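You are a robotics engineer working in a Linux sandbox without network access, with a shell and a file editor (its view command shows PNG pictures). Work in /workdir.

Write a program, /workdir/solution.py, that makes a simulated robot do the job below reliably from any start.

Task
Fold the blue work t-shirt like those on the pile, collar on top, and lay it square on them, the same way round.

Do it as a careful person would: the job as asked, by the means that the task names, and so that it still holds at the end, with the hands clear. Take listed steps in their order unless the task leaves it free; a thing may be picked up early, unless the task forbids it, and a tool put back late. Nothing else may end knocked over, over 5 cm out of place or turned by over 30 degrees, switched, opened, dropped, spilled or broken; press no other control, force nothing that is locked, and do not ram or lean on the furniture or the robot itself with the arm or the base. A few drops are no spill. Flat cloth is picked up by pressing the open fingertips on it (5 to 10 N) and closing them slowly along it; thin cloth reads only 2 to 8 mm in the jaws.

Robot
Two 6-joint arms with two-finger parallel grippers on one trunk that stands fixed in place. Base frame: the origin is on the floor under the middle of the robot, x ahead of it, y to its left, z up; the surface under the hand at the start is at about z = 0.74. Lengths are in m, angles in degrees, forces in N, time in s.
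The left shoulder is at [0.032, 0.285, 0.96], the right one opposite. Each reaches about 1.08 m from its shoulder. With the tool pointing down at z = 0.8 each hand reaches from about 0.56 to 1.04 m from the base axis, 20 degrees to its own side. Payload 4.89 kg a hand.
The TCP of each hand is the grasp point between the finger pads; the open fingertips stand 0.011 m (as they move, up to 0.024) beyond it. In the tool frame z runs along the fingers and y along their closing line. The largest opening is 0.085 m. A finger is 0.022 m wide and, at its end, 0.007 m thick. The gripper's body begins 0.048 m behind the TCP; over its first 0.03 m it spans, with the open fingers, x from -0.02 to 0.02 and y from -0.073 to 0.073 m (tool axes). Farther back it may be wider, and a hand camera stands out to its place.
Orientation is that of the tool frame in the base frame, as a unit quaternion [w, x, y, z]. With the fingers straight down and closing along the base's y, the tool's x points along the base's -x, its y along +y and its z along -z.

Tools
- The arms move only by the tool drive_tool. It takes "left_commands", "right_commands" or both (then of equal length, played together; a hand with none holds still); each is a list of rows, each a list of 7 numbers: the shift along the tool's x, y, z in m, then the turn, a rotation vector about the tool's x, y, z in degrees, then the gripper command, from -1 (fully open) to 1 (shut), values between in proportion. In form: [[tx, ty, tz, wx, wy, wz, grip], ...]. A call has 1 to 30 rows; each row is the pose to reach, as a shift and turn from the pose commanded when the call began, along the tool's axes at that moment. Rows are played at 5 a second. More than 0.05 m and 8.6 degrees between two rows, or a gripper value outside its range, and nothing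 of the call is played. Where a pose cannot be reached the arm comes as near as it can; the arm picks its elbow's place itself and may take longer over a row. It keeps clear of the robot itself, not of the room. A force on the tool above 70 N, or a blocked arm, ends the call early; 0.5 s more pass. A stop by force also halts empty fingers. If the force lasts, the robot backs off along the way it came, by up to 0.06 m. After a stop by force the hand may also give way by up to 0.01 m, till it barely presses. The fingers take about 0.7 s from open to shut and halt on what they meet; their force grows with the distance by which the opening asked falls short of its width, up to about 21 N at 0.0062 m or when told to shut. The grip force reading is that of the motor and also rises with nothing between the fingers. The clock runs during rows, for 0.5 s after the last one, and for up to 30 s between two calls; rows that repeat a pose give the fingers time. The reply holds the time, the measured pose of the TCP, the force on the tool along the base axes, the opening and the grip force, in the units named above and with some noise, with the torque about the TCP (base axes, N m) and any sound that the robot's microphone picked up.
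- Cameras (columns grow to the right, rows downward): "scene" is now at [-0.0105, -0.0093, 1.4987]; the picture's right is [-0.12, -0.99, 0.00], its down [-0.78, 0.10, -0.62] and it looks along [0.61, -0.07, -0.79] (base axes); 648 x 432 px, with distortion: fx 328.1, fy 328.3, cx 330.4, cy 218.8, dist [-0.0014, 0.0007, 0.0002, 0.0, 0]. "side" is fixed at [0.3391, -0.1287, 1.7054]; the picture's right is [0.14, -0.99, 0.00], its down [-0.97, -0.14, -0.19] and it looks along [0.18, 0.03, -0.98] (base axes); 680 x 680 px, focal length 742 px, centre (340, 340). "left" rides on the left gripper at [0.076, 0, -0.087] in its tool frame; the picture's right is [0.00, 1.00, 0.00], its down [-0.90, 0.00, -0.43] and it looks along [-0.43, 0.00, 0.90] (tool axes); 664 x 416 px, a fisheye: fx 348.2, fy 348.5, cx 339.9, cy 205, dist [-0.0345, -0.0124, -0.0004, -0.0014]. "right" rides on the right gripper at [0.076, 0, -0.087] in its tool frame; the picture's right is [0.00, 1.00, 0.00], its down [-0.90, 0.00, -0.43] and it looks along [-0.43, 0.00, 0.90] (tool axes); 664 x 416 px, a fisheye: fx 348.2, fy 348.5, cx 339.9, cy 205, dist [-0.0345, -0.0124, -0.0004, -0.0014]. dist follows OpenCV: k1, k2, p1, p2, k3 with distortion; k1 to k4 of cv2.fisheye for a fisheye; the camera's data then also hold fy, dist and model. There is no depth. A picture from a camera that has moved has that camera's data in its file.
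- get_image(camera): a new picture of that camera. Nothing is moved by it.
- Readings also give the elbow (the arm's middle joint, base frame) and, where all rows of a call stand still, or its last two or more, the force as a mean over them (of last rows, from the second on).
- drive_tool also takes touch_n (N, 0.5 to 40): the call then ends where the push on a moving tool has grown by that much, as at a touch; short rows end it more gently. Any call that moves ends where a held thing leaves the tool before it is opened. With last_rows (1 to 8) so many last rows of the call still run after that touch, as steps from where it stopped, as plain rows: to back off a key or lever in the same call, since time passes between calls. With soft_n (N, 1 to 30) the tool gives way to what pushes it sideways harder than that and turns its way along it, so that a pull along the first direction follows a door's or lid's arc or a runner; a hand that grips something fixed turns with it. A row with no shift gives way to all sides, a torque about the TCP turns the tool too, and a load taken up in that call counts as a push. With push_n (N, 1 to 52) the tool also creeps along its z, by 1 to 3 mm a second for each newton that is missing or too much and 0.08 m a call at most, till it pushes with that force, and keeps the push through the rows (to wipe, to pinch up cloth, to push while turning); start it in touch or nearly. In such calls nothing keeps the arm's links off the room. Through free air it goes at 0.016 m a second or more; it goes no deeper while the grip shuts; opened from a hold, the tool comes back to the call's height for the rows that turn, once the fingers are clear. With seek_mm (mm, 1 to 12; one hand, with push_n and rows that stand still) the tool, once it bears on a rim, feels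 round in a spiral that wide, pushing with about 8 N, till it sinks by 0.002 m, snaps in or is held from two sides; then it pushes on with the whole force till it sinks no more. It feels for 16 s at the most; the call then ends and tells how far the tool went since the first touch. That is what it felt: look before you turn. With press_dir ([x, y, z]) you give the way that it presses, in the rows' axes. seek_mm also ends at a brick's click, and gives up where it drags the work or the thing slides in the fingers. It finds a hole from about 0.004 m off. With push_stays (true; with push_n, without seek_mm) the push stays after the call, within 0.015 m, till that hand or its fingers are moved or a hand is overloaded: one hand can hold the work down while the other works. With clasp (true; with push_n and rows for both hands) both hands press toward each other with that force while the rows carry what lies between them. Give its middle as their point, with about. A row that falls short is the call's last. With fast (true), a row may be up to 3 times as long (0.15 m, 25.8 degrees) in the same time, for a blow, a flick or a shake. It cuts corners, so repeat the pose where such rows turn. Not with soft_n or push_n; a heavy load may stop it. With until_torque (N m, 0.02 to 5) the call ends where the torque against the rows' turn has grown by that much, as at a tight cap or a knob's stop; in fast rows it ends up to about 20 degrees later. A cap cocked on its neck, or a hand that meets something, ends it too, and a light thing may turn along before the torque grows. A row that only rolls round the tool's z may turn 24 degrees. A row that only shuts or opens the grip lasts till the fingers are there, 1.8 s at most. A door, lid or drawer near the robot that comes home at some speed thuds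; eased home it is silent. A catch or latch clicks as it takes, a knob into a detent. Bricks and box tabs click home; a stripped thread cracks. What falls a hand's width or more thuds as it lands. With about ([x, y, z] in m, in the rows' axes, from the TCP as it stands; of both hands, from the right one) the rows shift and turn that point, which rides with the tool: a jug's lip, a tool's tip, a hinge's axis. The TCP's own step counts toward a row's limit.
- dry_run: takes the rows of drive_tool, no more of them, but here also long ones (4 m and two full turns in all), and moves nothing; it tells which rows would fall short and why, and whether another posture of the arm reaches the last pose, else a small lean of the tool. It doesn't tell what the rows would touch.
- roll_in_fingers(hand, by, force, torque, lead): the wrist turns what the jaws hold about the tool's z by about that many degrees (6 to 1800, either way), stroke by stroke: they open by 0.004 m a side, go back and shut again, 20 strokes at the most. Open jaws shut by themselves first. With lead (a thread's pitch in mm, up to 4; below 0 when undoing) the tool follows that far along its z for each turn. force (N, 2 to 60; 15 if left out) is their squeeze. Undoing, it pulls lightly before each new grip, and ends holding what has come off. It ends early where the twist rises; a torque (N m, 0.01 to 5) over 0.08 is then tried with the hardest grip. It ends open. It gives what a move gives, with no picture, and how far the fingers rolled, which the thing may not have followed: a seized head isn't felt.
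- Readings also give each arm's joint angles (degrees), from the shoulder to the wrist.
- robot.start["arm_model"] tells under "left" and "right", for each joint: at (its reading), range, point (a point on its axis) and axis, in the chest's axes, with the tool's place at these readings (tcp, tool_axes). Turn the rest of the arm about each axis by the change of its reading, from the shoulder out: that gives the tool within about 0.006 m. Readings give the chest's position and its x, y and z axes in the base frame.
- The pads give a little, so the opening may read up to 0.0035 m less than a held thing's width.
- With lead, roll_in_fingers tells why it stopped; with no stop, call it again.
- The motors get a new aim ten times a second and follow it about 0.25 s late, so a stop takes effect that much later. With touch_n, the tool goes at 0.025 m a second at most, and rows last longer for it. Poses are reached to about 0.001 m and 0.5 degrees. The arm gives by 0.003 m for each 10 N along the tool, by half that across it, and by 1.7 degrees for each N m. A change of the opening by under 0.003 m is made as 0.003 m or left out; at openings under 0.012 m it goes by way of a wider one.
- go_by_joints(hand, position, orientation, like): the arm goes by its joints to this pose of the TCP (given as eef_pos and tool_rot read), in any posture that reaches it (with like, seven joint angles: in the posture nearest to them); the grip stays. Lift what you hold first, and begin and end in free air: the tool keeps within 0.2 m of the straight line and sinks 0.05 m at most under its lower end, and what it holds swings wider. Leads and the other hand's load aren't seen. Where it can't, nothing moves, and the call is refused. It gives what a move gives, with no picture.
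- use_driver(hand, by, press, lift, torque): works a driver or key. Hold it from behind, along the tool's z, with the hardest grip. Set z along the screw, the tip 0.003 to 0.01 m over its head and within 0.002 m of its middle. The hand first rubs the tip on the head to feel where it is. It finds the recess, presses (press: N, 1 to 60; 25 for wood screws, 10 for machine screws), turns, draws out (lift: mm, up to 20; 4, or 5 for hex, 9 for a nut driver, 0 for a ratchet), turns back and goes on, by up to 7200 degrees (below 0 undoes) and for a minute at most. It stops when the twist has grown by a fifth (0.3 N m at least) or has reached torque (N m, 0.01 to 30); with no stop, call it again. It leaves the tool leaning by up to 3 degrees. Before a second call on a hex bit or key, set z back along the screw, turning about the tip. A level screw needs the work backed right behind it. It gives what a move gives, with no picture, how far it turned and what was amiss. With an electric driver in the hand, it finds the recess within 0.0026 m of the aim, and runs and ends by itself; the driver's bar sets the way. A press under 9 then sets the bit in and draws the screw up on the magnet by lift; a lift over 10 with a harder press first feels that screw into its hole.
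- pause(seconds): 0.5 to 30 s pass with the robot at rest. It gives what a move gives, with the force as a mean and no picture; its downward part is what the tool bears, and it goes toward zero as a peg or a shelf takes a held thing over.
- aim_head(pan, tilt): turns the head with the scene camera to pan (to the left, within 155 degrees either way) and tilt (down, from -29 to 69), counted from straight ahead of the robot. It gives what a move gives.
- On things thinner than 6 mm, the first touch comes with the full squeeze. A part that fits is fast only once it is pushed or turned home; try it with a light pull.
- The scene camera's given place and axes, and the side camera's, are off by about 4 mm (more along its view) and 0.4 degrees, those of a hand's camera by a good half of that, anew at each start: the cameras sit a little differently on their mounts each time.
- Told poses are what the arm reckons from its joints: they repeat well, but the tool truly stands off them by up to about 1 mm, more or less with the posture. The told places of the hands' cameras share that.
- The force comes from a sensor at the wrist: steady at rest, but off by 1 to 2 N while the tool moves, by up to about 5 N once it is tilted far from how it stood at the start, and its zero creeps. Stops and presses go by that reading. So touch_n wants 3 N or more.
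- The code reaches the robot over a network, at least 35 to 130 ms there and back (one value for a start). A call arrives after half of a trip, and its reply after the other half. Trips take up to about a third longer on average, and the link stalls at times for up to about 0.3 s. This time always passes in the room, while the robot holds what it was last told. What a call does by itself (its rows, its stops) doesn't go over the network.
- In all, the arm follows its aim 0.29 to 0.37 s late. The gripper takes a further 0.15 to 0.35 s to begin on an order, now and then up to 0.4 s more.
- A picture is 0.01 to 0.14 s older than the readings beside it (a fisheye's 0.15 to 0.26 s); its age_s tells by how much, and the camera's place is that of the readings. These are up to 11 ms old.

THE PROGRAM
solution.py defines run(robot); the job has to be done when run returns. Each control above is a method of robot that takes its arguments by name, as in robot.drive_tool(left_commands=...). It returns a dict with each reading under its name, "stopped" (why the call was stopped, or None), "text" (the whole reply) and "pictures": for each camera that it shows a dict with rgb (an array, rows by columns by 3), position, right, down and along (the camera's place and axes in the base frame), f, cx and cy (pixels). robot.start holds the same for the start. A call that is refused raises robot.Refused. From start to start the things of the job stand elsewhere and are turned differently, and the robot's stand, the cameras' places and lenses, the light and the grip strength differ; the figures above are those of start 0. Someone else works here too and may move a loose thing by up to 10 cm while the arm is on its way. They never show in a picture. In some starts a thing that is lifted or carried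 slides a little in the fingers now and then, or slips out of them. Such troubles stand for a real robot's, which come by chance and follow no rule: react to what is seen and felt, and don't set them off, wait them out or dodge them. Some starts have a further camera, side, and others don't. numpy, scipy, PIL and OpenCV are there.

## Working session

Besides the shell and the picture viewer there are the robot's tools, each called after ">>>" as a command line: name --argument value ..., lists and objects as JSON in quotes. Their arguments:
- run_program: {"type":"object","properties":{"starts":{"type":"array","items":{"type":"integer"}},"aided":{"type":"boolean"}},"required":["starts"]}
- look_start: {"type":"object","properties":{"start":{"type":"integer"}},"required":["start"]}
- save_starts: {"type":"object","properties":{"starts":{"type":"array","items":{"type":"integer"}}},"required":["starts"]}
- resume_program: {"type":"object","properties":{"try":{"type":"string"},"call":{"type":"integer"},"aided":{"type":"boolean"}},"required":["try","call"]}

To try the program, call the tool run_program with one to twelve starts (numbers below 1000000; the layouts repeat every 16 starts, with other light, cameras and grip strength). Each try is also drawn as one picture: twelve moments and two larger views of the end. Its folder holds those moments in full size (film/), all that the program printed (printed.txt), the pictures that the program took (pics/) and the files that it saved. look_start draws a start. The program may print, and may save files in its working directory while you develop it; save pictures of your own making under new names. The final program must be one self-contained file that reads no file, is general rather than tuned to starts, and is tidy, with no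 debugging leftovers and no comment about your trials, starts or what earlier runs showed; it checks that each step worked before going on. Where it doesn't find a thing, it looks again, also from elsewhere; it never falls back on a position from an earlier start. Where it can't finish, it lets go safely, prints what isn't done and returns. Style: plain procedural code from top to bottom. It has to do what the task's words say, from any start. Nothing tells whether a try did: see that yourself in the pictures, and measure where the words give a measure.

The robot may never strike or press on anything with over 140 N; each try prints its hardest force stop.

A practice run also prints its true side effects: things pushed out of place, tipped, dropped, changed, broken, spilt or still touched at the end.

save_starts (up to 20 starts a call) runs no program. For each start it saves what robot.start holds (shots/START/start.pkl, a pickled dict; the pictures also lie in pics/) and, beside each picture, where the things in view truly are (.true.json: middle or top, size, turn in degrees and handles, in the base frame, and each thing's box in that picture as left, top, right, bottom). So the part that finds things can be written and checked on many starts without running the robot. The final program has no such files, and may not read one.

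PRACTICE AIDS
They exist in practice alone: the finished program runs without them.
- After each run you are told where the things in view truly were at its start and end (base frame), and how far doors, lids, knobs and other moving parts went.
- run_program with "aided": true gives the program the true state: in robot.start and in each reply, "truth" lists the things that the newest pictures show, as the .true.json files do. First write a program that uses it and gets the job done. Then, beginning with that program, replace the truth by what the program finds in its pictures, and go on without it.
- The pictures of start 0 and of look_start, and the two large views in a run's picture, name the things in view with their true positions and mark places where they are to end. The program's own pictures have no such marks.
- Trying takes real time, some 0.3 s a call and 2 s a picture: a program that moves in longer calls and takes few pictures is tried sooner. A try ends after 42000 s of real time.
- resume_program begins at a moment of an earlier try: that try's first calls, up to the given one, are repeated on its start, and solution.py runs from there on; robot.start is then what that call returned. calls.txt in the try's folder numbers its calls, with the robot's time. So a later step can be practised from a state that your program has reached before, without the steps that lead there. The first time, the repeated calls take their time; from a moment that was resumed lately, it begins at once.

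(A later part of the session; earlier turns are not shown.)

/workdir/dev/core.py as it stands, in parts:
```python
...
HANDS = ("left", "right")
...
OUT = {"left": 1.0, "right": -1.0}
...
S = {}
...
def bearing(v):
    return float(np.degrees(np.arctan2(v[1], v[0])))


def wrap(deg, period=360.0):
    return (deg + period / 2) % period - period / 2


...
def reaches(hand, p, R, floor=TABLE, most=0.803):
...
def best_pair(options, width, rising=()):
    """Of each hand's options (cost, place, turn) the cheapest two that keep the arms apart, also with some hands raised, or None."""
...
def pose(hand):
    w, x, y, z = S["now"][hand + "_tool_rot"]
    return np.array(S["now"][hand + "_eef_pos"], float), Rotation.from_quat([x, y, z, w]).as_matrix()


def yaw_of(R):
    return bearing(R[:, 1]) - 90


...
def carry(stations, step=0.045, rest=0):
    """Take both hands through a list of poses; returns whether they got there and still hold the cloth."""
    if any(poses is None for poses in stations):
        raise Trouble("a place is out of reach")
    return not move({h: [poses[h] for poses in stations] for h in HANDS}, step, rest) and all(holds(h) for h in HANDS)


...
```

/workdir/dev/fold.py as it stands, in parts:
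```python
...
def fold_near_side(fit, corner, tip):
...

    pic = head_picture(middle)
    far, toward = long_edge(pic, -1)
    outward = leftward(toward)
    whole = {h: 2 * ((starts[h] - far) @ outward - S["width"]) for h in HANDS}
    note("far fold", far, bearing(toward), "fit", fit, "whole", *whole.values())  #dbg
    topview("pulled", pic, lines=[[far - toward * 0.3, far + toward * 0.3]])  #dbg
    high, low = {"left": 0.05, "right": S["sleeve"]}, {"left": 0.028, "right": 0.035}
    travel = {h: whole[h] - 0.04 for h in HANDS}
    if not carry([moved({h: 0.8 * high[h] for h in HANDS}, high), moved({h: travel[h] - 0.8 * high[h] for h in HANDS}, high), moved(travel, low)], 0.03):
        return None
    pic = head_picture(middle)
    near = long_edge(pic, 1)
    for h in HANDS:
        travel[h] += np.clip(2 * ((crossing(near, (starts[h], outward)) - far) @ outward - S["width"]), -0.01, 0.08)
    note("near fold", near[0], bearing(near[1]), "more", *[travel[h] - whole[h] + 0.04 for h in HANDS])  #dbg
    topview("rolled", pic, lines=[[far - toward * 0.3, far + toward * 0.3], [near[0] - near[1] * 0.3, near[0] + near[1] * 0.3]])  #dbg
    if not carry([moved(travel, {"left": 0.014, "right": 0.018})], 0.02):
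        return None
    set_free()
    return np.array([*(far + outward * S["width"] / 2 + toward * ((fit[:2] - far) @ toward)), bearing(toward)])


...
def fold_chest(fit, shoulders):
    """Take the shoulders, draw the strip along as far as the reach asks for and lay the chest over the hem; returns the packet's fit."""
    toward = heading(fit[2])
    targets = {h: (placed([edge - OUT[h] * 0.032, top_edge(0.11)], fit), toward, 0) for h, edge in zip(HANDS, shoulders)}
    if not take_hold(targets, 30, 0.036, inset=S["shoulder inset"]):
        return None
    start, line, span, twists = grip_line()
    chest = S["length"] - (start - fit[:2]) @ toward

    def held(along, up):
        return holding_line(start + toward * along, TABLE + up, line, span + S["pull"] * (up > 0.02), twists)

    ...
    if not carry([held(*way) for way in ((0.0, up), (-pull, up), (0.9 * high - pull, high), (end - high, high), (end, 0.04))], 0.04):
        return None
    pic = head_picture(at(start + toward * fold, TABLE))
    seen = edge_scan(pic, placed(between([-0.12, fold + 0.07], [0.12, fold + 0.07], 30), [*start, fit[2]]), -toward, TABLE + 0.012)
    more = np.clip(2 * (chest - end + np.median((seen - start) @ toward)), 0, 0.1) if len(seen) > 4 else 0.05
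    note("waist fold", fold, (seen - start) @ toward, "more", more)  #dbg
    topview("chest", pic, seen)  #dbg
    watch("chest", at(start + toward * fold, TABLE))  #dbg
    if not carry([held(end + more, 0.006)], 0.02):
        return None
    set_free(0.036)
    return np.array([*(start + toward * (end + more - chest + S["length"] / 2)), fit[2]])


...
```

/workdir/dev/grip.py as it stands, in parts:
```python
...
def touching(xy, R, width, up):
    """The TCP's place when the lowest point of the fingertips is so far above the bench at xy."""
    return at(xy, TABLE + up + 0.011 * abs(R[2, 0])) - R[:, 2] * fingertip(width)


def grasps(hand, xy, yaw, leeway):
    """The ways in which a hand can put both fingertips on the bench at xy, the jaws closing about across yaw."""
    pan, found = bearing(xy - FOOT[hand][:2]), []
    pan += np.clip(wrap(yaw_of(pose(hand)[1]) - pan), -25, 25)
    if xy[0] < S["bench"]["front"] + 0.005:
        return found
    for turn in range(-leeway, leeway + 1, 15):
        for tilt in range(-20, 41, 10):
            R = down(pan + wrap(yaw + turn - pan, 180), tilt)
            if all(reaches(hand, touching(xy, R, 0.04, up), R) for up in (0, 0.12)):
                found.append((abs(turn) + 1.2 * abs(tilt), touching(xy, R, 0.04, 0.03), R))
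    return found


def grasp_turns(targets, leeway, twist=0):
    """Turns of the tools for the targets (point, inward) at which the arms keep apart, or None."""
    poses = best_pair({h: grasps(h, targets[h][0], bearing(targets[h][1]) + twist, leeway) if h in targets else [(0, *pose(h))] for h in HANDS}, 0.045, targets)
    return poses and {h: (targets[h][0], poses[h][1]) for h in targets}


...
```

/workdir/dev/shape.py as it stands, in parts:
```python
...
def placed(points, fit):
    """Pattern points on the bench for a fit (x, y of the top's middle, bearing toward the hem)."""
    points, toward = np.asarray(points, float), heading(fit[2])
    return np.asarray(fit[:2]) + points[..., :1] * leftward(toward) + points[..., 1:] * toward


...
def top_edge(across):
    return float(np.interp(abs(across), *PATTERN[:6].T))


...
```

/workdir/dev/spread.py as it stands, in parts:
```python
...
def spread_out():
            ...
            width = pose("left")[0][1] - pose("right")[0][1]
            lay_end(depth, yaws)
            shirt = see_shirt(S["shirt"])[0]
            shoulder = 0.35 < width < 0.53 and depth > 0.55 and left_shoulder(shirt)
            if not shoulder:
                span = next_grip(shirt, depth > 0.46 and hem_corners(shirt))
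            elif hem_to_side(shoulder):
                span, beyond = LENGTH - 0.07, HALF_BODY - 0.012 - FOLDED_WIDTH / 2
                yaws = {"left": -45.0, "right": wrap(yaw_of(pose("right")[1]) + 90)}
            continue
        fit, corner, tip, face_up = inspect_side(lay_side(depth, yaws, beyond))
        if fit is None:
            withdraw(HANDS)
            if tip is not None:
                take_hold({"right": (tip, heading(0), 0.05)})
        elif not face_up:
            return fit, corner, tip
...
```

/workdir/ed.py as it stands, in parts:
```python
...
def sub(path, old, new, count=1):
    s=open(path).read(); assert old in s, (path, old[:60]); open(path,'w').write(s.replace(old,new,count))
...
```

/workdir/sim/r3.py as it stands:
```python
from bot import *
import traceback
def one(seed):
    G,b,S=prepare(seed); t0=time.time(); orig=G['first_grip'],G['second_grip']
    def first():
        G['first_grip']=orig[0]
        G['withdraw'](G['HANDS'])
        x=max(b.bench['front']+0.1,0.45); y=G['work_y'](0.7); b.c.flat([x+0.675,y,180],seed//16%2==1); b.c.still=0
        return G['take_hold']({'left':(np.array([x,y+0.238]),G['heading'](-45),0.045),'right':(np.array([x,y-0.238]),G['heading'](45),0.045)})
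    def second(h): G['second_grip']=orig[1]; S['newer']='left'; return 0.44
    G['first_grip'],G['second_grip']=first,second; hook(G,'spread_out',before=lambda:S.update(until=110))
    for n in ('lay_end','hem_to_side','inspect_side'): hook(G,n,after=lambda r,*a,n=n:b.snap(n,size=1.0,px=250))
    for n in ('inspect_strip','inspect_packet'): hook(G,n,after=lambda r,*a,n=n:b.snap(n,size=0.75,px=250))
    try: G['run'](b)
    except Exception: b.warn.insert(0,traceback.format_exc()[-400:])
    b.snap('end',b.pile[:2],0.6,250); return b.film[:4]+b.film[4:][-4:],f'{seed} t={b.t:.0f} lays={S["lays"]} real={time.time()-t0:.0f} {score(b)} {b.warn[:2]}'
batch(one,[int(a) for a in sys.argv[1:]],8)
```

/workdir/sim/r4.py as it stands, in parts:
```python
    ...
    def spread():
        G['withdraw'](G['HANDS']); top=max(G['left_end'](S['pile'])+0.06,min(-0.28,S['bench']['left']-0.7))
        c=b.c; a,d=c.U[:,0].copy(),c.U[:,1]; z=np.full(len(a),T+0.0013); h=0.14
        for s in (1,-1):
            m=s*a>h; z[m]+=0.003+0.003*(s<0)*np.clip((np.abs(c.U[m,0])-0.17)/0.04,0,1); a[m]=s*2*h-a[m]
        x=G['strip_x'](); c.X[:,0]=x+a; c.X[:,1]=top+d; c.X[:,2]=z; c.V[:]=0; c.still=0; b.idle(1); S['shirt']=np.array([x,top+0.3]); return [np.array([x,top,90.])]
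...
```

```bash
cd /workdir && cat ed.py build.py laid3.py real.py; for s in 17 3 0; do echo == $s; tail -30 /tmp/s$s/log.txt 2>/dev/null | cut -c1-220; done
```

```text
import re
def sub(path, old, new, count=1):
    s=open(path).read(); assert old in s, (path, old[:60]); open(path,'w').write(s.replace(old,new,count))
def swap(path, name, new):
    s=open(path).read(); m=re.search(r'^def %s\(.*?(?=^(?:def |# -----|VARIANT)|\Z)'%name, s, re.S|re.M); assert m, name
    open(path,'w').write(s[:m.start()]+(new.strip('\n')+'\n\n\n' if new else '')+s[m.end():])
import sys,ast,builtins,symtable
src=''.join(open('dev/'+f+'.py').read() for f in sys.argv[1:])
open('solution.py','w').write(src)
top=symtable.symtable(src,'solution.py','exec')
known={s.get_name() for s in top.get_symbols() if s.is_assigned() or s.is_imported() or s.is_namespace()}|set(dir(builtins))
used=set()
def walk(t):
    for s in t.get_symbols():
        if s.is_global() and s.is_referenced():
            used.add(s.get_name())
            if s.get_name() not in known: print('UNDEFINED',s.get_name(),'in',t.get_name())
    for c in t.get_children(): walk(c)
walk(top)
print('unused:',sorted(n for n in known-set(dir(builtins))-used-{'run'}))
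import sys,glob,cv2,numpy as np,os
run=sys.argv[1]; ks=sys.argv[2:]; N=int(os.environ.get('N',9)); W=int(os.environ.get('W',215))
ims=[]
for k in ks:
    row=[]
    for f in sorted(glob.glob(f'runs/{run}_start{k}/d*.png')):
        if 'head_' in f or 'side_' in f or 'left_' in f or 'right_' in f or 'onpile' in f: continue
        if any(s in f for s in os.environ.get('SKIP','zzz').split(',')): continue
        if os.environ.get('ONLY') and not any(s in f for s in os.environ['ONLY'].split(',')): continue
        im=cv2.imread(f)[30:350,130:520]
        im=cv2.resize(np.clip(im.astype(float)*1.35,0,255).astype('u1'),(W,W*320//390),interpolation=cv2.INTER_AREA)
        cv2.putText(im,k+' '+os.path.basename(f)[2:-4],(3,13),0,0.45,(0,0,255),1,cv2.LINE_AA); row.append(im)
    while row and len(row)%N and not os.environ.get('PACK'): row.append(row[0]*0)
    ims+=row
while len(ims)%N: ims.append(ims[0]*0)
cv2.imwrite('v/m0.png',np.vstack([np.hstack(ims[i:i+N]) for i in range(0,len(ims),N)]))
"""load real pictures of a try for offline checks"""
import pickle,glob,json,cv2,numpy as np,os
def load():
    G={}; exec(''.join(open('/workdir/dev/'+f+'.py').read() for f in 'core shape survey grip spread fold'.split()),G); G['note']=lambda *a:None; return G
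def pic(G,run,n):
    f=glob.glob(f'{run}/p{n:03d}_*.pkl')[0]; d=pickle.load(open(f,'rb')); S=G['S']; S.update(now=d['now'],pile=d['pile'],bench=d['bench'],jaw={})
    cam=d['camera']; js=sorted(glob.glob(f'{run}/pics/*_{cam}.json')); js=[j for j in js if 'true' not in j]
    k=sum(1 for g in glob.glob(f'{run}/p*_{cam}.pkl') if os.path.basename(g)<os.path.basename(f)); j=js[k]
    c=json.load(open(j)); c['rgb']=cv2.imread(j[:-4]+'png')[...,::-1].copy()
    assert np.allclose(c['position'],d['pos'],atol=2e-3),(j,c['position'],d['pos'])
    os.makedirs('/tmp/junk',exist_ok=True); w=os.getcwd(); os.chdir('/tmp/junk')
    for a in('position','right','down','along'): c[a]=np.array(c[a])
    p=G['picture'](cam,{'pictures':{cam:c}}); os.chdir(w); return p,d
== 17
   truth scene [[0.489, 0.371, 1.574], [0.441, 0.446, 1.492], [0.515, 0.24, 1.104], [0.539, 0.314, 1.036]] [0.557, 0.279, 0.988] None 1.603
   pic 16 scene
hanging 0.74 0 0.0
t=117.3 n=11 real=1 | l [0.55 0.52 1.26] F[-0.1, 0.0, -0.3] w=0.004 | r [ 0.42 -0.4   1.05] F[0.0, 0.0, 0.0] w=0.045
   truth scene [[0.503, 0.566, 1.306], [0.442, 0.655, 1.259], [0.428, 0.392, 0.855], [0.473, 0.518, 0.79]] [0.504, 0.412, 0.765] None 1.315
   pic 17 scene
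t=121.8 n=12 real=1 | l [0.55 0.52 1.26] F[-0.1, 0.0, -0.3] w=0.004 | r [0.373 0.352 0.882] F[0.0, 0.0, 0.0] w=0.045
   truth right [[0.503, 0.566, 1.306], [0.442, 0.654, 1.26], [0.428, 0.392, 0.855], [0.472, 0.517, 0.79]] [0.504, 0.412, 0.765] None 1.315
   pic 18 right
target right [0.373, 0.352] [0.0, 1.0] 0.06 -> [0.375, 0.357] [0.17, 0.985]
t=123.8 n=5 real=1 | l [0.55 0.52 1.26] F[-0.1, 0.0, -0.4] w=0.004 | r [0.375 0.357 0.762] F[0.0, 0.0, 0.0] w=0.04
t=125.3 n=2 real=0 | l [0.55 0.52 1.26] F[-0.0, 0.1, -0.3] w=0.004 | r [0.375 0.357 0.764] F[0.3, 0.1, -0.2] w=0.004
t=128.6 n=13 real=1 | l [0.5  0.63 1.4 ] F[0.1, -4.7, -0.6] w=0.004 | r [ 0.5  -0.03  1.4 ] F[-0.1, 4.7, -0.3] w=0.004
t=130.0 n=5 real=0 | l [0.5   0.646 1.4  ] F[0.1, -8.2, -0.7] w=0.004 | r [ 0.5   -0.046  1.4  ] F[-0.1, 8.2, -0.3] w=0.004
   truth scene [[0.469, 0.628, 1.37], [0.479, 0.57, 1.262], [0.521, 0.128, 1.398], [0.504, 0.056, 1.25]] [0.561, 0.019, 1.313] None 1.458
   pic 19 scene
hanging 0.156 0 0.692
t=135.1 n=15 real=2 | l [0.526 0.722 0.822] F[0.1, -6.4, -0.5] w=0.004 | r [0.526 0.045 0.822] F[-0.3, 6.6, 0.1] w=0.004
   truth scene [[0.493, 0.708, 0.791], [0.441, 0.664, 0.741], [0.558, 0.215, 0.803], [0.402, 0.141, 0.743]] [0.491, 0.092, 0.768] None 0.88
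   pic 20 scene
t=137.8 n=1 real=1 | l [0.526 0.722 0.822] F[0.0, 0.0, 0.0] w=0.045 | r [0.526 0.045 0.822] F[-0.1, -0.2, -0.0] w=0.004
t=140.6 n=10 real=0 | l [0.394 0.148 0.882] F[0.0, 0.0, 0.0] w=0.045 | r [0.526 0.045 0.822] F[0.0, 0.0, 0.0] w=0.004
   truth left [[0.653, 0.642, 0.773], [0.538, 0.638, 0.742], [0.582, 0.161, 0.776], [0.412, 0.122, 0.741]] [0.504, 0.041, 0.782] None 0.859
   pic 21 left
target left [0.394, 0.148] [1.0, 0.0] 0.06 -> [0.427, 0.126] [0.961, 0.278]
t=143.1 n=8 real=0 | l [0.416 0.128 0.764] F[0.0, 0.0, 0.0] w=0.04 | r [0.526 0.045 0.822] F[0.0, 0.0, 0.0] w=0.004
t=144.6 n=2 real=1 | l [0.415 0.129 0.767] F[0.0, -0.1, -0.0] w=0.004 | r [0.526 0.045 0.822] F[-0.1, -0.2, -0.0] w=0.004
TROUBLE the shirt could not be spread out
t=146.0 n=1 real=0 | l [0.415 0.129 0.767] F[0.0, 0.0, 0.0] w=0.045 | r [0.526 0.045 0.822] F[0.0, 0.0, 0.0] w=0.045
t=148.5 n=9 real=0 | l [0.42 0.62 1.05] F[0.0, 0.0, 0.0] w=0.045 | r [ 0.42 -0.4   1.05] F[0.0, 0.0, 0.0] w=0.045
== 3
near end [0.553, 0.302] [0.553, 0.435] [0.577, 0.131] blunt True off 0.04 left
t=59.4 n=1 real=0 | l [0.982 0.674 0.876] F[0.0, 0.0, 0.0] w=0.045 | r [ 0.982 -0.151  0.876] F[0.1, -0.0, -0.0] w=0.004
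t=62.0 n=9 real=0 | l [0.42 0.62 1.05] F[0.0, 0.0, 0.0] w=0.045 | r [ 0.982 -0.151  0.876] F[0.0, 0.0, 0.0] w=0.004
t=65.5 n=14 real=1 | l [0.42 0.62 1.05] F[0.0, 0.0, 0.0] w=0.045 | r [ 6.60e-01 -1.00e-03  1.56e+00] F[-0.0, 0.0, -0.9] w=0.004
   truth scene [[0.654, 0.014, 1.061], [0.711, 0.09, 0.847], [0.67, -0.01, 1.532], [0.619, -0.064, 0.908]] [0.749, -0.037, 1.241] None 1.57
   pic 12 scene
hanging 0.696 91 0.0
t=69.8 n=11 real=1 | l [0.42 0.62 1.05] F[0.0, 0.0, 0.0] w=0.045 | r [ 0.66  -0.201  1.216] F[-0.0, 0.1, -0.5] w=0.004
   truth scene [[0.699, -0.126, 0.741], [0.716, 0.235, 0.741], [0.652, -0.223, 1.194], [0.643, 0.037, 0.741]] [0.696, -0.258, 0.862] None 1.199
   pic 13 scene
t=73.7 n=9 real=0 | l [0.705 0.234 0.882] F[0.0, 0.0, 0.0] w=0.045 | r [ 0.66  -0.201  1.216] F[-0.0, 0.1, -0.5] w=0.004
   truth left [[0.699, -0.126, 0.741], [0.716, 0.235, 0.741], [0.652, -0.223, 1.194], [0.643, 0.037, 0.741]] [0.696, -0.258, 0.862] None 1.199
   pic 14 left
target left [0.705, 0.234] [0.0, -1.0] 0.045 -> [0.71, 0.213] [-0.158, -0.987]
t=75.6 n=5 real=0 | l [0.71  0.213 0.762] F[0.0, 0.0, 0.0] w=0.04 | r [ 0.66  -0.201  1.216] F[-0.0, 0.1, -0.5] w=0.004
t=77.2 n=2 real=0 | l [0.71  0.213 0.764] F[-0.0, -0.2, 0.0] w=0.004 | r [ 0.66  -0.201  1.216] F[-0.0, 0.1, -0.5] w=0.004
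t=80.5 n=13 real=1 | l [0.55  0.415 1.4  ] F[0.0, -0.3, -0.5] w=0.004 | r [ 0.55  -0.201  1.4  ] F[-0.0, 0.3, -0.5] w=0.004
t=84.4 n=6 real=1 | l [0.55  0.495 1.4  ] F[0.0, -3.3, -0.6] w=0.004 | r [ 0.55 -0.28  1.4 ] F[-0.0, 3.3, -0.4] w=0.004
   truth scene [[0.593, 0.197, 1.165], [0.518, 0.491, 1.373], [0.539, -0.289, 1.363], [0.528, 0.264, 0.983]] [0.55, -0.07, 1.1] None 1.407
   pic 15 scene
hanging 0.436 236 0.775
t=90.0 n=17 real=1 | l [1.026 0.61  0.886] F[-2.7, -4.0, -1.1] w=0.004 | r [ 1.026 -0.151  0.886] F[-3.9, 5.0, -1.4] w=0.004
   truth scene [[0.89, 0.329, 0.741], [1.004, 0.61, 0.851], [1.021, -0.152, 0.847], [0.541, 0.408, 0.719]] [0.707, 0.049, 0.761] None 0.897
   pic 16 scene
near end [0.553, 0.297] [0.553, 0.411] [0.595, 0.123] blunt True off 0.068 right
t=92.7 n=1 real=0 | l [1.026 0.61  0.886] F[-0.1, 0.0, -0.2] w=0.004 | r [ 1.026 -0.151  0.886] F[0.0, 0.0, 0.0] w=0.045
t=95.4 n=10 real=1 | l [1.026 0.61  0.886] F[-0.1, 0.0, -0.2] w=0.004 | r [ 0.42 -0.4   1.05] F[0.0, 0.0, 0.0] w=0.045
TROUBLE the shirt could not be spread out
t=96.8 n=1 real=0 | l [1.026 0.61  0.886] F[0.0, 0.0, 0.0] w=0.045 | r [ 0.42 -0.4   1.05] F[0.0, 0.0, 0.0] w=0.045
t=99.3 n=9 real=1 | l [0.42 0.62 1.05] F[0.0, 0.0, 0.0] w=0.045 | r [ 0.42 -0.4   1.05] F[0.0, 0.0, 0.0] w=0.045
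== 0
t=87.6 n=16 real=1 | l [0.55 0.1  1.56] F[-0.0, 0.0, -1.0] w=0.004 | r [ 0.42 -0.4   1.05] F[0.0, 0.0, 0.0] w=0.045
   truth scene [[0.467, 0.108, 0.773], [0.605, 0.046, 1.016], [0.644, 0.071, 0.862], [0.57, 0.107, 1.533]] [0.601, 0.203, 1.219] None 1.544
   pic 15 scene
hanging 0.848 0 0.0
t=91.9 n=11 real=1 | l [0.55  0.3   1.368] F[-0.0, 0.0, -0.7] w=0.004 | r [ 0.42 -0.4   1.05] F[0.0, 0.0, 0.0] w=0.045
   truth scene [[0.475, 0.074, 0.741], [0.606, 0.29, 0.814], [0.646, 0.196, 0.741], [0.557, 0.315, 1.337]] [0.586, 0.404, 1.019] None 1.348
   pic 16 scene
t=95.8 n=9 real=1 | l [0.55  0.3   1.368] F[-0.0, 0.0, -0.7] w=0.004 | r [0.458 0.075 0.882] F[0.0, 0.0, 0.0] w=0.045
   truth right [[0.475, 0.074, 0.741], [0.606, 0.29, 0.814], [0.646, 0.196, 0.741], [0.557, 0.315, 1.337]] [0.584, 0.404, 1.019] None 1.348
   pic 17 right
target right [0.458, 0.075] [0.0, 1.0] 0.06 -> [0.459, 0.085] [0.045, 0.999]
t=97.7 n=5 real=1 | l [0.55  0.3   1.368] F[-0.0, 0.0, -0.7] w=0.004 | r [0.459 0.085 0.762] F[0.0, 0.0, 0.0] w=0.04
t=99.2 n=2 real=1 | l [0.55  0.3   1.368] F[-0.0, -0.0, -0.8] w=0.004 | r [0.459 0.085 0.764] F[0.0, 0.0, -0.0] w=0.004
t=103.0 n=15 real=1 | l [0.5   0.442 1.4  ] F[0.0, -8.5, 0.1] w=0.004 | r [ 0.5   -0.326  1.4  ] F[-0.1, 8.6, -1.0] w=0.004
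t=104.6 n=2 real=0 | l [0.5   0.464 1.4  ] F[0.1, -11.8, 0.2] w=0.004 | r [ 0.5   -0.348  1.4  ] F[-0.1, 11.8, -1.1] w=0.004
   truth scene [[0.49, -0.352, 1.379], [0.572, -0.043, 1.067], [0.594, -0.241, 1.156], [0.512, 0.464, 1.367]] [0.547, 0.123, 1.217] None 1.437
   pic 18 scene
hanging 0.28 0 0.812
t=110.1 n=17 real=1 | l [0.65  0.521 0.85 ] F[-0.0, -10.6, 0.3] w=0.004 | r [ 0.65  -0.276  0.85 ] F[-0.2, 10.7, -0.8] w=0.004
   truth scene [[0.64, -0.28, 0.829], [0.485, 0.08, 0.741], [0.524, -0.188, 0.746], [0.66, 0.522, 0.816]] [0.572, 0.19, 0.741] None 0.891
   pic 19 scene
t=112.8 n=1 real=1 | l [0.65  0.521 0.85 ] F[0.0, 0.0, 0.0] w=0.045 | r [ 0.65  -0.276  0.85 ] F[-0.0, -0.1, -0.2] w=0.004
t=115.4 n=9 real=1 | l [0.448 0.044 0.882] F[0.0, 0.0, 0.0] w=0.045 | r [ 0.65  -0.276  0.85 ] F[0.0, 0.0, 0.0] w=0.004
   truth left [[0.64, -0.281, 0.829], [0.495, 0.01, 0.741], [0.538, -0.236, 0.746], [0.527, -0.024, 0.756]] [0.67, 0.123, 0.743] None 0.914
   pic 20 left
target left [0.448, 0.044] [1.0, 0.0] 0.06 ->
t=118.1 n=9 real=0 | l [0.42 0.62 1.05] F[0.0, 0.0, 0.0] w=0.045 | r [ 0.65  -0.276  0.85 ] F[0.0, 0.0, 0.0] w=0.004
TROUBLE the shirt could not be spread out
t=119.4 n=1 real=1 | l [0.42 0.62 1.05] F[0.0, 0.0, 0.0] w=0.045 | r [ 0.65  -0.276  0.85 ] F[0.0, 0.0, 0.0] w=0.045
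t=121.2 n=5 real=1 | l [0.42 0.62 1.05] F[0.0, 0.0, 0.0] w=0.045 | r [ 0.42 -0.4   1.05] F[0.0, 0.0, 0.0] w=0.045
```

```bash
cd /workdir && grep -h "^target" runs/014_start*/log.txt | awk '{print ($NF=="->")?"none":"ok"}' | sort | uniq -c
python3 - <<'E'
from ed import sub, swap
sub('dev/grip.py','''    pan += np.clip(wrap(yaw_of(pose(hand)[1]) - pan), -25, 25)
    if xy[0] < S["bench"]["front"] + 0.005:
        return found
''','''    pan += np.clip(wrap(yaw_of(pose(hand)[1]) - pan), -45, 45)
''')
sub('dev/grip.py','''            if all(reaches(hand, touching(xy, R, 0.04, up), R) for up in (0, 0.12)):''',
'''            if xy[0] - 0.03 * abs(R[0, 1]) > S["bench"]["front"] + 0.005 and all(reaches(hand, touching(xy, R, 0.04, up), R) for up in (0, 0.12)):''')
sub('dev/grip.py','''    poses = best_pair({h: grasps(h, targets[h][0], bearing(targets[h][1]) + twist, leeway) if h in targets else [(0, *pose(h))] for h in HANDS}, 0.045, targets)
    return poses and {h: (targets[h][0], poses[h][1]) for h in targets}''',
'''    places = {h: np.maximum(target[0], [S["bench"]["front"] + 0.018, -9]) for h, target in targets.items()}
    poses = best_pair({h: grasps(h, places[h], bearing(targets[h][1]) + twist, leeway) if h in targets else [(0, *pose(h))] for h in HANDS}, 0.045, targets)
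    return poses and {h: (places[h], poses[h][1]) for h in targets}''')
sub('dev/spread.py','''yaws = {"left": -45.0, "right": wrap(yaw_of(pose("right")[1]) + 90)}''','''yaws = {"left": -45.0, "right": np.clip(wrap(yaw_of(pose("right")[1]) + 90), -90, 150)}''')
sub('dev/fold.py','travel = {h: whole[h] - 0.04 for h in HANDS}','travel = {h: whole[h] - 0.06 for h in HANDS}')
sub('dev/fold.py','S["width"]), -0.01, 0.08)','S["width"]), -0.01, 0.1)')
sub('dev/fold.py','travel[h] - whole[h] + 0.04 for','travel[h] - whole[h] + 0.06 for')
sub('dev/fold.py','''placed([edge - OUT[h] * 0.032, top_edge(0.11)], fit)''','''placed([OUT[h] * max(OUT[h] * edge - 0.032, 0.104), top_edge(0.11)], fit)''')
sub('dev/fold.py','''    if not carry([held(end + more, 0.006)], 0.02):''','''    more = next((m for m in np.arange(more, -0.03, -0.005) if held(end + m, 0.006)), more)
    if not carry([held(end + more, 0.006)], 0.02):''')
E
python3 build.py core shape survey grip spread fold
cd sim && export OMP_NUM_THREADS=1 OPENBLAS_NUM_THREADS=1 && time python3 r3.py 17 2 19 5 3 20
```

```text
     25 none
    133 ok
unused: ['clearance']
a place is out of reach
the shirt could not be spread out
the pile cannot be made out
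the shirt could not be spread out
the shirt could not be spread out
17 t=162 lays=4 real=46 far +38.5 near -25.3 left +69.1 right -30.7 neck +23.8 fill 0.51 front 0.45 top 6.1 []
2 t=122 lays=2 real=40 far +17.0 near -15.8 left +2.2 right +4.4 neck -1.9 fill 0.88 front 1.00 top 11.1 ['clearance -0.000 [0.51 0.11 0.77] [0.69 0.1  0.77] run>lay_on_pile>take_hold>pinch>play', 'clearance -0.000 [0.51 0.11 0.77] [0.69 0.1  0.77] run>lay_on_pile>take_hold>pinch>play']
19 t=140 lays=4 real=38 far +4.4 near +9.2 left +87.9 right -50.4 neck +42.9 fill nan front nan top 2.8 []
5 t=130 lays=2 real=44 far -0.4 near +1.8 left +1.8 right +0.4 neck +4.5 fill 0.86 front 0.99 top 4.4 []
3 t=150 lays=2 real=42 far -5.0 near +0.6 left +7.1 right +4.4 neck -0.4 fill 0.87 front 0.92 top 9.4 ['reach right [0.812 0.161 0.855] 0.818 -122 run>inspect_packet>withdraw>move>play', 'reach right [0.812 0.161 0.9  ] 0.826 -122 run>inspect_packet>withdraw>move>play']
20 t=118 lays=4 real=38 far +28.3 near -6.7 left +88.5 right -55.9 neck +51.8 fill nan front nan top 1.5 []/workdir/sim/bot.py:165: RuntimeWarning: invalid value encountered in scalar divide
  return f"far {100*(u.max()-.186):+.1f} near {100*(-u.min()-.186):+.1f} left {100*(v.max()-.143):+.1f} right {100*(-v.min()-.143):+.1f} neck {100*(n@[-np.sin(a),np.cos(a)]):+.1f} fill {m.sum()/np.prod(box[1]):.2f} front {(o[...,3]<0).sum()/m.sum():.2f} top {100*(c.X[:,2].max()-0.779):.1f}"
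/workdir/sim/bot.py:165: RuntimeWarning: invalid value encountered in scalar divide
  return f"far {100*(u.max()-.186):+.1f} near {100*(-u.min()-.186):+.1f} left {100*(v.max()-.143):+.1f} right {100*(-v.min()-.143):+.1f} neck {100*(n@[-np.sin(a),np.cos(a)]):+.1f} fill {m.sum()/np.prod(box[1]):.2f} front {(o[...,3]<0).sum()/m.sum():.2f} top {100*(c.X[:,2].max()-0.779):.1f}"

real	2m14.971s
user	4m13.044s
sys	0m1.405s
```

View /workdir/v/m0.png

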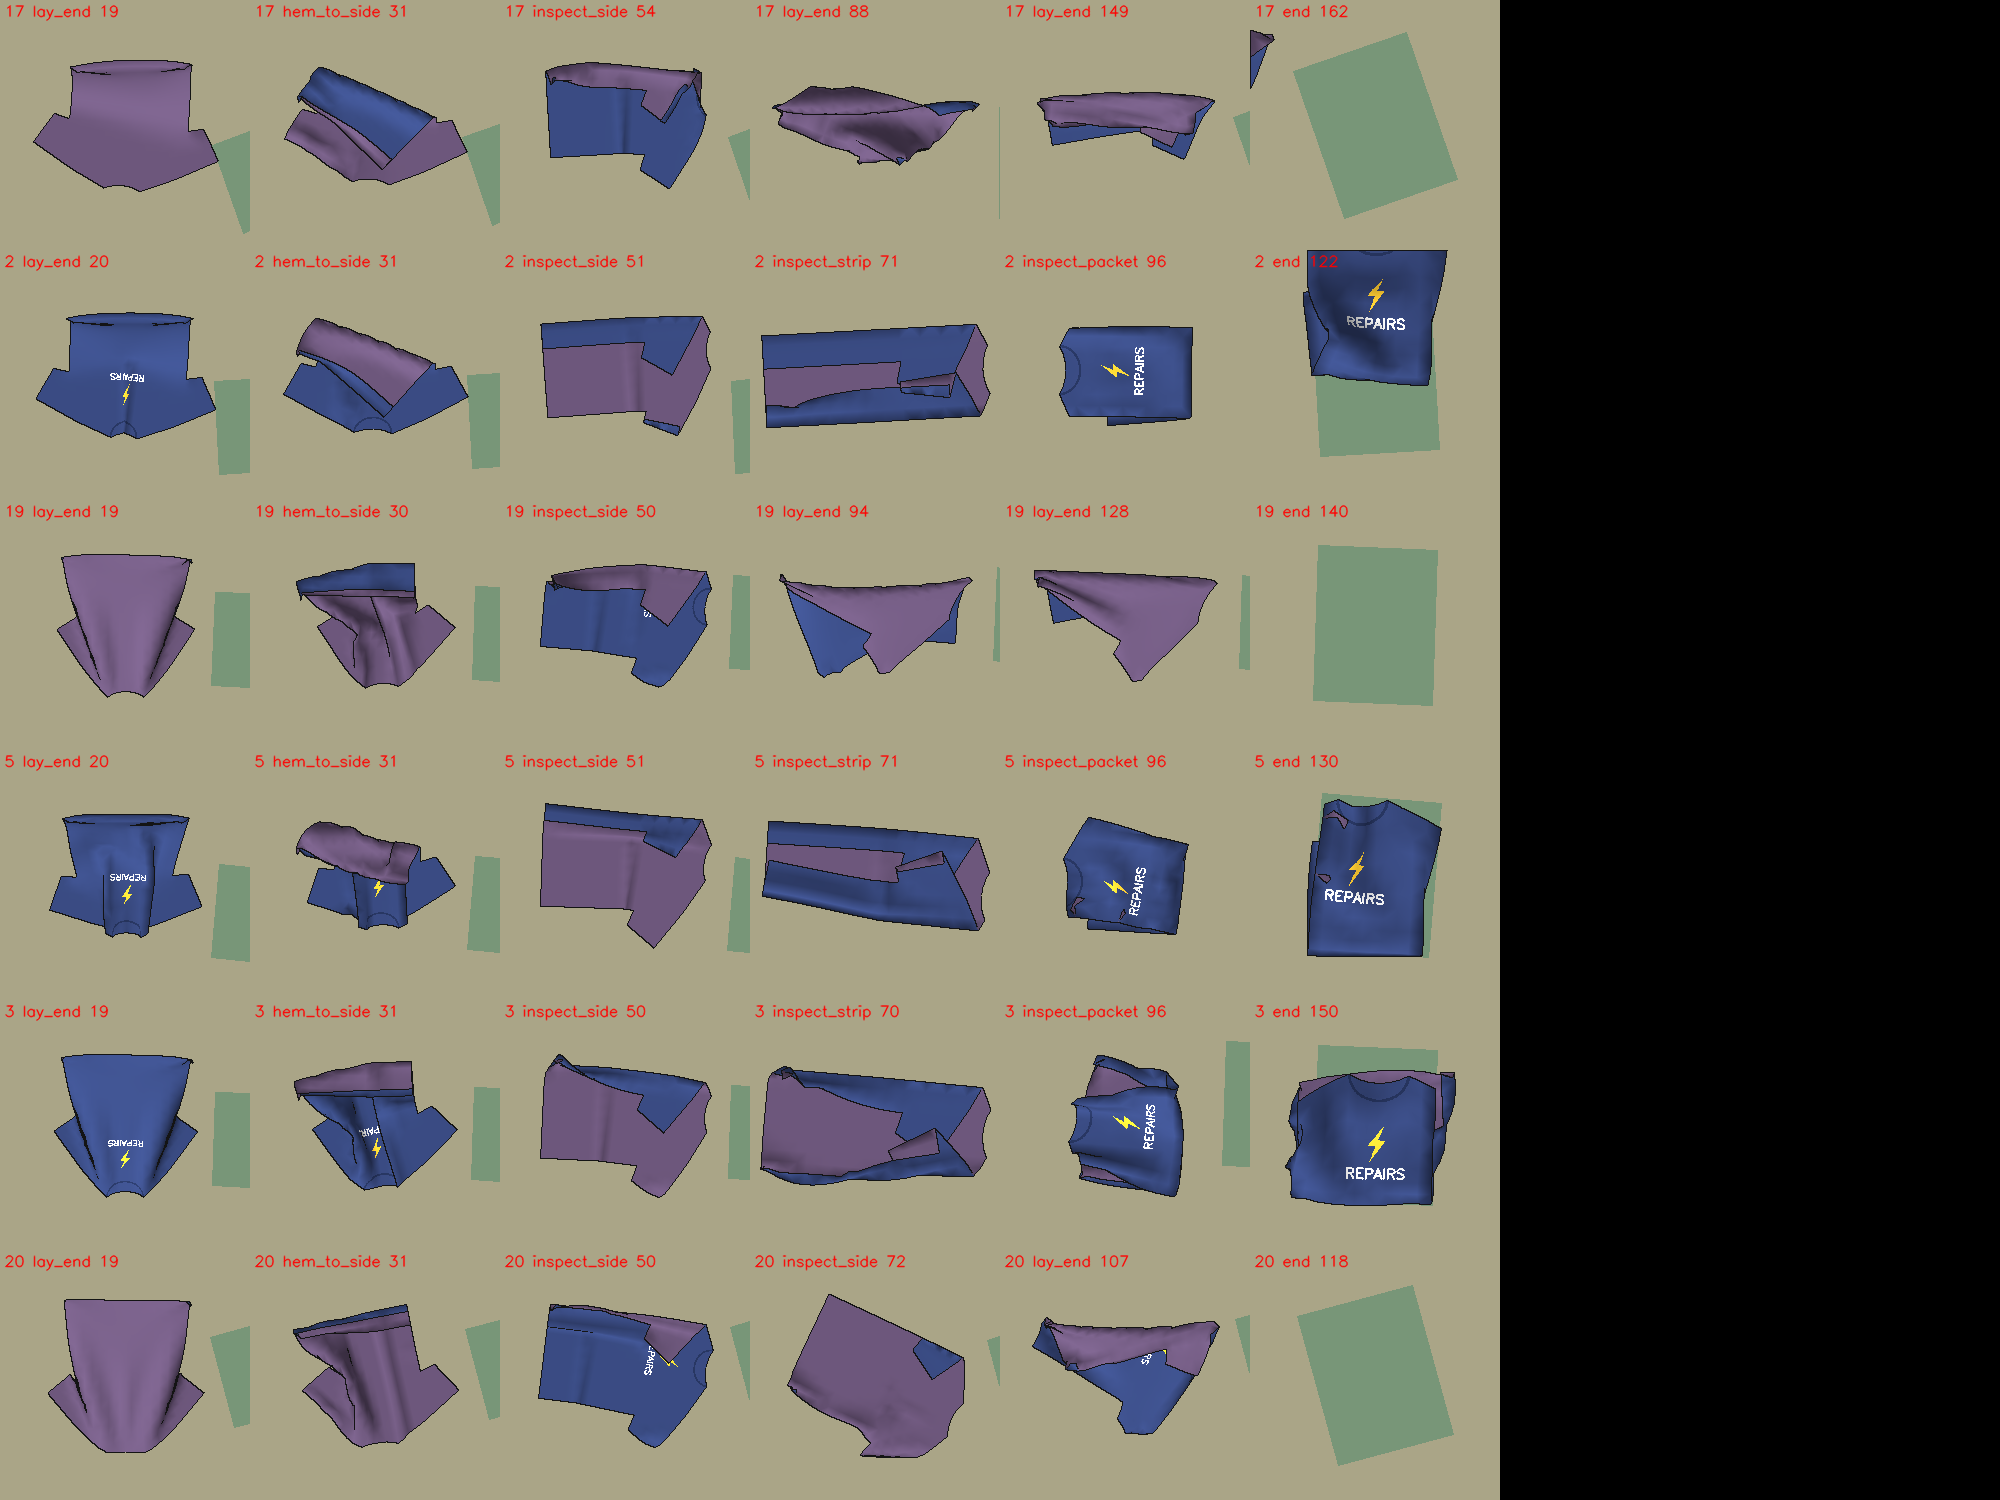

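```bash
cd /workdir && grep -H "^target.*->$" runs/014_start*/log.txt | cut -c1-120 | head -30; for s in 17 2 3; do echo == $s; grep -v "^t=\|truth\|   pic" /tmp/s$s/log.txt | cut -c1-200 | tail -28; done
```

```text
runs/014_start0/log.txt:target right [0.524, 0.314] [0.707, -0.707] 0.045 ->
runs/014_start0/log.txt:target right [0.445, 0.106] [0.839, 0.545] 0 ->
runs/014_start1/log.txt:target left [0.694, -0.019] [0.0, -1.0] 0.045 ->
runs/014_start1/log.txt:target left [0.694, -0.019] [0.0, -1.0] 0.045 ->
runs/014_start1/log.txt:target left [0.693, -0.007] [0.0, -1.0] 0.045 ->
runs/014_start1/log.txt:target left [0.693, -0.007] [0.0, -1.0] 0.045 ->
runs/014_start1/log.txt:target left [0.693, -0.01] [0.0, -1.0] 0.045 ->
runs/014_start1/log.txt:target left [0.689, -0.008] [0.0, -1.0] 0.045 ->
runs/014_start11/log.txt:target right [0.499, 0.143] [0.94, 0.342] 0 ->
runs/014_start11/log.txt:target left [0.434, 0.078] [1.0, 0.0] 0.045 ->
runs/014_start11/log.txt:target left [0.627, 0.179] [0.0, -1.0] 0.045 ->
runs/014_start11/log.txt:target left [0.627, 0.179] [0.0, -1.0] 0.045 ->
runs/014_start13/log.txt:target right [0.585, 0.257] [0.94, 0.342] 0 ->
runs/014_start13/log.txt:target right [0.486, 0.198] [0.94, 0.342] 0 ->
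runs/014_start13/log.txt:target left [0.466, 0.082] [1.0, 0.0] 0.045 ->
runs/014_start2/log.txt:target right [0.461, 0.165] [0.94, 0.342] 0 ->
runs/014_start5/log.txt:target right [0.526, 0.323] [0.707, -0.707] 0.045 ->
runs/014_start5/log.txt:target right [0.459, 0.2] [0.94, 0.342] 0 ->
runs/014_start6/log.txt:target left [0.476, 0.457] [0.707, -0.707] 0.045 ->
runs/014_start8/log.txt:target right [0.529, 0.143] [0.94, 0.342] 0 ->
runs/014_start8/log.txt:target right [0.448, 0.143] [0.94, 0.342] 0 ->
runs/014_start8/log.txt:target right [0.457, 0.144] [0.94, 0.342] 0 ->
runs/014_start9/log.txt:target right [0.599, 0.167] [0.94, 0.342] 0 ->
runs/014_start9/log.txt:target left [0.573, 0.347] [0.707, -0.707] 0.045 ->
runs/014_start9/log.txt:target right [0.54, -0.114] [0.707, 0.707] 0.045 ->
== 17
variant 1 {'first': 'right', 'sleeve': 0.075, 'chest': 0.1, 'way': 1, 'shoulder inset': 0.02, 'last': {'width': 0.05, 'twist': 90, 'inset': 0.017, 'raised': 0.004, 'scoop': 8}}
pile goal [0.465, -0.241, 19.0]
target left [0.45, 0.583] [0.707, -0.707] 0.045 -> [0.467, 0.567] [0.707, -0.707]
target right [0.45, 0.107] [0.707, 0.707] 0.045 -> [0.463, 0.12] [0.714, 0.7]
hanging 0.66 0 0.492
target right [0.476, 0.452] [0.735, -0.678] 0 -> [0.475, 0.453] [0.735, -0.678]
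hanging 0.56 36 0.676
side [0.769, 0.04, 91.834] guess [0.726, 0.015, 90.0] faults [1.093, -1.424, 0.172, 0.153] face False
target right [0.393, 0.193] [1.0, 0.0] 0.05 -> [0.408, 0.197] [0.984, 0.177]
hanging 0.868 0 0.0
target left [0.545, 0.222] [0.0, -1.0] 0.06 -> [0.522, 0.209] [-0.0, -1.0]
hanging 0.324 0 0.832
target right [0.463, 0.51] [1.0, 0.0] 0.06 ->
hanging 0.7 0 0.0
target right [0.624, 0.252] [0.0, 1.0] 0.06 -> [0.609, 0.256] [0.294, 0.956]
target right [0.624, 0.252] [0.0, 1.0] 0.06 -> [0.611, 0.26] [0.313, 0.95]
target right [0.624, 0.252] [0.0, 1.0] 0.06 -> [0.612, 0.264] [0.307, 0.952]
target right [0.624, 0.252] [0.0, 1.0] 0.06 -> [0.61, 0.256] [0.308, 0.951]
hanging 0.292 0 0.706
target left [0.427, 0.163] [1.0, 0.0] 0.06 -> [0.436, 0.133] [0.957, 0.291]
TROUBLE the shirt could not be spread out
== 2
variant 2 {'first': 'left', 'sleeve': 0.11, 'chest': 0.1, 'way': -1, 'shoulder inset': 0.02, 'last': {'width': 0.04, 'twist': 0, 'inset': 0.018, 'raised': 0.003}}
pile goal [0.532, -0.461, 3.0]
target left [0.45, 0.32] [0.707, -0.707] 0.045 -> [0.465, 0.307] [0.718, -0.696]
target right [0.45, -0.156] [0.707, 0.707] 0.045 -> [0.465, -0.141] [0.716, 0.698]
hanging 0.704 274 0.517
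target right [0.533, 0.184] [0.93, -0.367] 0 -> [0.523, 0.187] [0.93, -0.367]
hanging 0.488 0 0.715
side [0.834, -0.222, 92.699] guess [0.776, -0.248, 90.0] faults [0.421, -0.489, 0.769, 0.225] face False
target right [0.501, -0.088] [0.999, 0.047] 0.04 -> [0.514, -0.084] [0.963, 0.269]
target left [0.57, 0.427] [0.74, -0.673] 0.04 -> [0.582, 0.414] [0.741, -0.671]
far fold [0.756, 0.114] 92.43 fit [0.624, -0.232, 92.699] whole 0.177 0.355
near fold [0.503, 0.103] 96.037 more -0.01 -0.01
strip side 1 [(0.07, 0.139), (0.12, 0.139), (0.16, 0.14), (0.21, 0.14), (0.25, 0.141), (0.3, 0.142), (0.53, 0.144), (0.57, 0.145), (0.6, 0.145)]
strip side -1 [(0.07, -0.135), (0.12, -0.134), (0.16, -0.134), (0.21, -0.134), (0.25, -0.132), (0.3, -0.132), (0.53, -0.13), (0.57, -0.13), (0.6, -0.13)]
strip [0.628, -0.224, 93.044] length 0.673 width 0.274
target left [0.521, -0.212] [-0.053, 0.999] 0 -> [0.521, -0.196] [-0.053, 0.999]
target right [0.731, -0.201] [-0.053, 0.999] 0 -> [0.73, -0.187] [-0.053, 0.999]
chest [0.625, -0.191] 0.174 pull 0.1 [np.float64(0.1), np.float64(0.12000000000000001), np.float64(0.13999999999999999), np.float64(0.16), np.float64(0.18), np.float64(0.19999999999999998), np.float64
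waist fold 0.245 [0.236, 0.236, 0.236, 0.236, 0.235, 0.236, 0.238, 0.238, 0.238, 0.238, 0.237, 0.237, 0.237, 0.237, 0.237, 0.236, 0.236, 0.239, 0.239, 0.238] more 0.1
packet [0.598, 0.274, 91.387] [0.6, 0.277, 93.044] length 0.389 width 0.294
pile seen [0.528, -0.461, 3.0] 0.289 [([0.532, -0.461], np.float64(3.0))]
target left [0.495, 0.077] [-0.024, 1.0] 0 -> [0.494, 0.106] [-0.024, 1.0]
target right [0.711, 0.083] [-0.024, 1.0] 0 -> [0.711, 0.1] [-0.024, 1.0]
waist grip [0.596, 0.377] -1.768 0.176 {'left': 93.15420722410357, 'right': 93.15420722410357} 0.366
TROUBLE a place is out of reach
== 3
pile goal [0.775, -0.35, -2.0]
target left [0.65, 0.387] [0.707, -0.707] 0.045 -> [0.666, 0.374] [0.703, -0.711]
target right [0.65, -0.089] [0.707, 0.707] 0.045 -> [0.664, -0.074] [0.711, 0.704]
hanging 0.708 285 0.527
target right [0.605, 0.251] [0.697, -0.717] 0 -> [0.614, 0.241] [0.697, -0.717]
hanging 0.508 0 0.711
side [0.849, -0.163, 84.662] guess [0.895, -0.181, 90.0] faults [0.174, -0.64, 0.891, -0.445] face False
target right [0.546, 0.017] [0.996, -0.093] 0.04 -> [0.534, 0.038] [0.996, 0.089]
target left [0.68, 0.513] [0.638, -0.77] 0.04 -> [0.691, 0.497] [0.66, -0.751]
far fold [0.858, 0.178] 85.819 fit [0.691, -0.148, 84.662] whole 0.133 0.313
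near fold [0.58, 0.202] 84.528 more -0.01 0.002
strip side 1 [(0.07, 0.137), (0.12, 0.136), (0.16, 0.14), (0.21, 0.153), (0.25, 0.163), (0.3, 0.167), (0.53, 0.199), (0.57, 0.195), (0.6, 0.182)]
strip side -1 [(0.07, -0.139), (0.12, -0.14), (0.16, -0.141), (0.21, -0.143), (0.25, -0.144), (0.3, -0.145), (0.53, -0.15), (0.57, -0.171), (0.6, -0.187)]
strip [0.695, -0.147, 87.42] length 0.678 width 0.32
target left [0.589, -0.125] [0.045, 0.999] 0 -> [0.59, -0.084] [0.045, 0.999]
target right [0.801, -0.134] [0.045, 0.999] 0 -> [0.803, -0.105] [0.045, 0.999]
chest [0.697, -0.095] 0.177 pull 0.36 [] room 0.379
waist fold -0.035 [] more 0.05
packet [0.719, 0.05, 74.305] [0.703, 0.044, 87.42] length 0.351 width 0.364
pile seen [0.771, -0.391, -2.0] 0.29 [([0.775, -0.39], np.float64(-2.0))]
pile seen [0.772, -0.352, -2.0] 0.29 [([0.7763602299782268, -0.3510481098218326], np.float64(-2.0000000000880362))]
target left [0.608, 0.184] [0.963, -0.271] 0 -> [0.596, 0.186] [0.963, -0.271]
target right [0.883, 0.107] [-0.963, 0.271] 0 -> [0.896, 0.103] [-0.963, 0.271]
waist grip [0.69, -0.053] -15.444 0.312 {'left': 89.749302206175, 'right': 89.749302206175} 0.274
pile seen [0.772, -0.363, -5.261] 0.364 [([0.774965100503385, -0.3909993908270157], np.float64(-1.9999999999079279))]
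pile seen [0.772, -0.368, -5.769] 0.375 [([0.774965100503385, -0.3909993908270157], np.float64(-1.9999999999079279))]
pile seen [0.771, -0.368, -5.783] 0.373 [([0.774965100503385, -0.3909993908270157], np.float64(-1.9999999999079279))]
TROUBLE the pile cannot be made out
```

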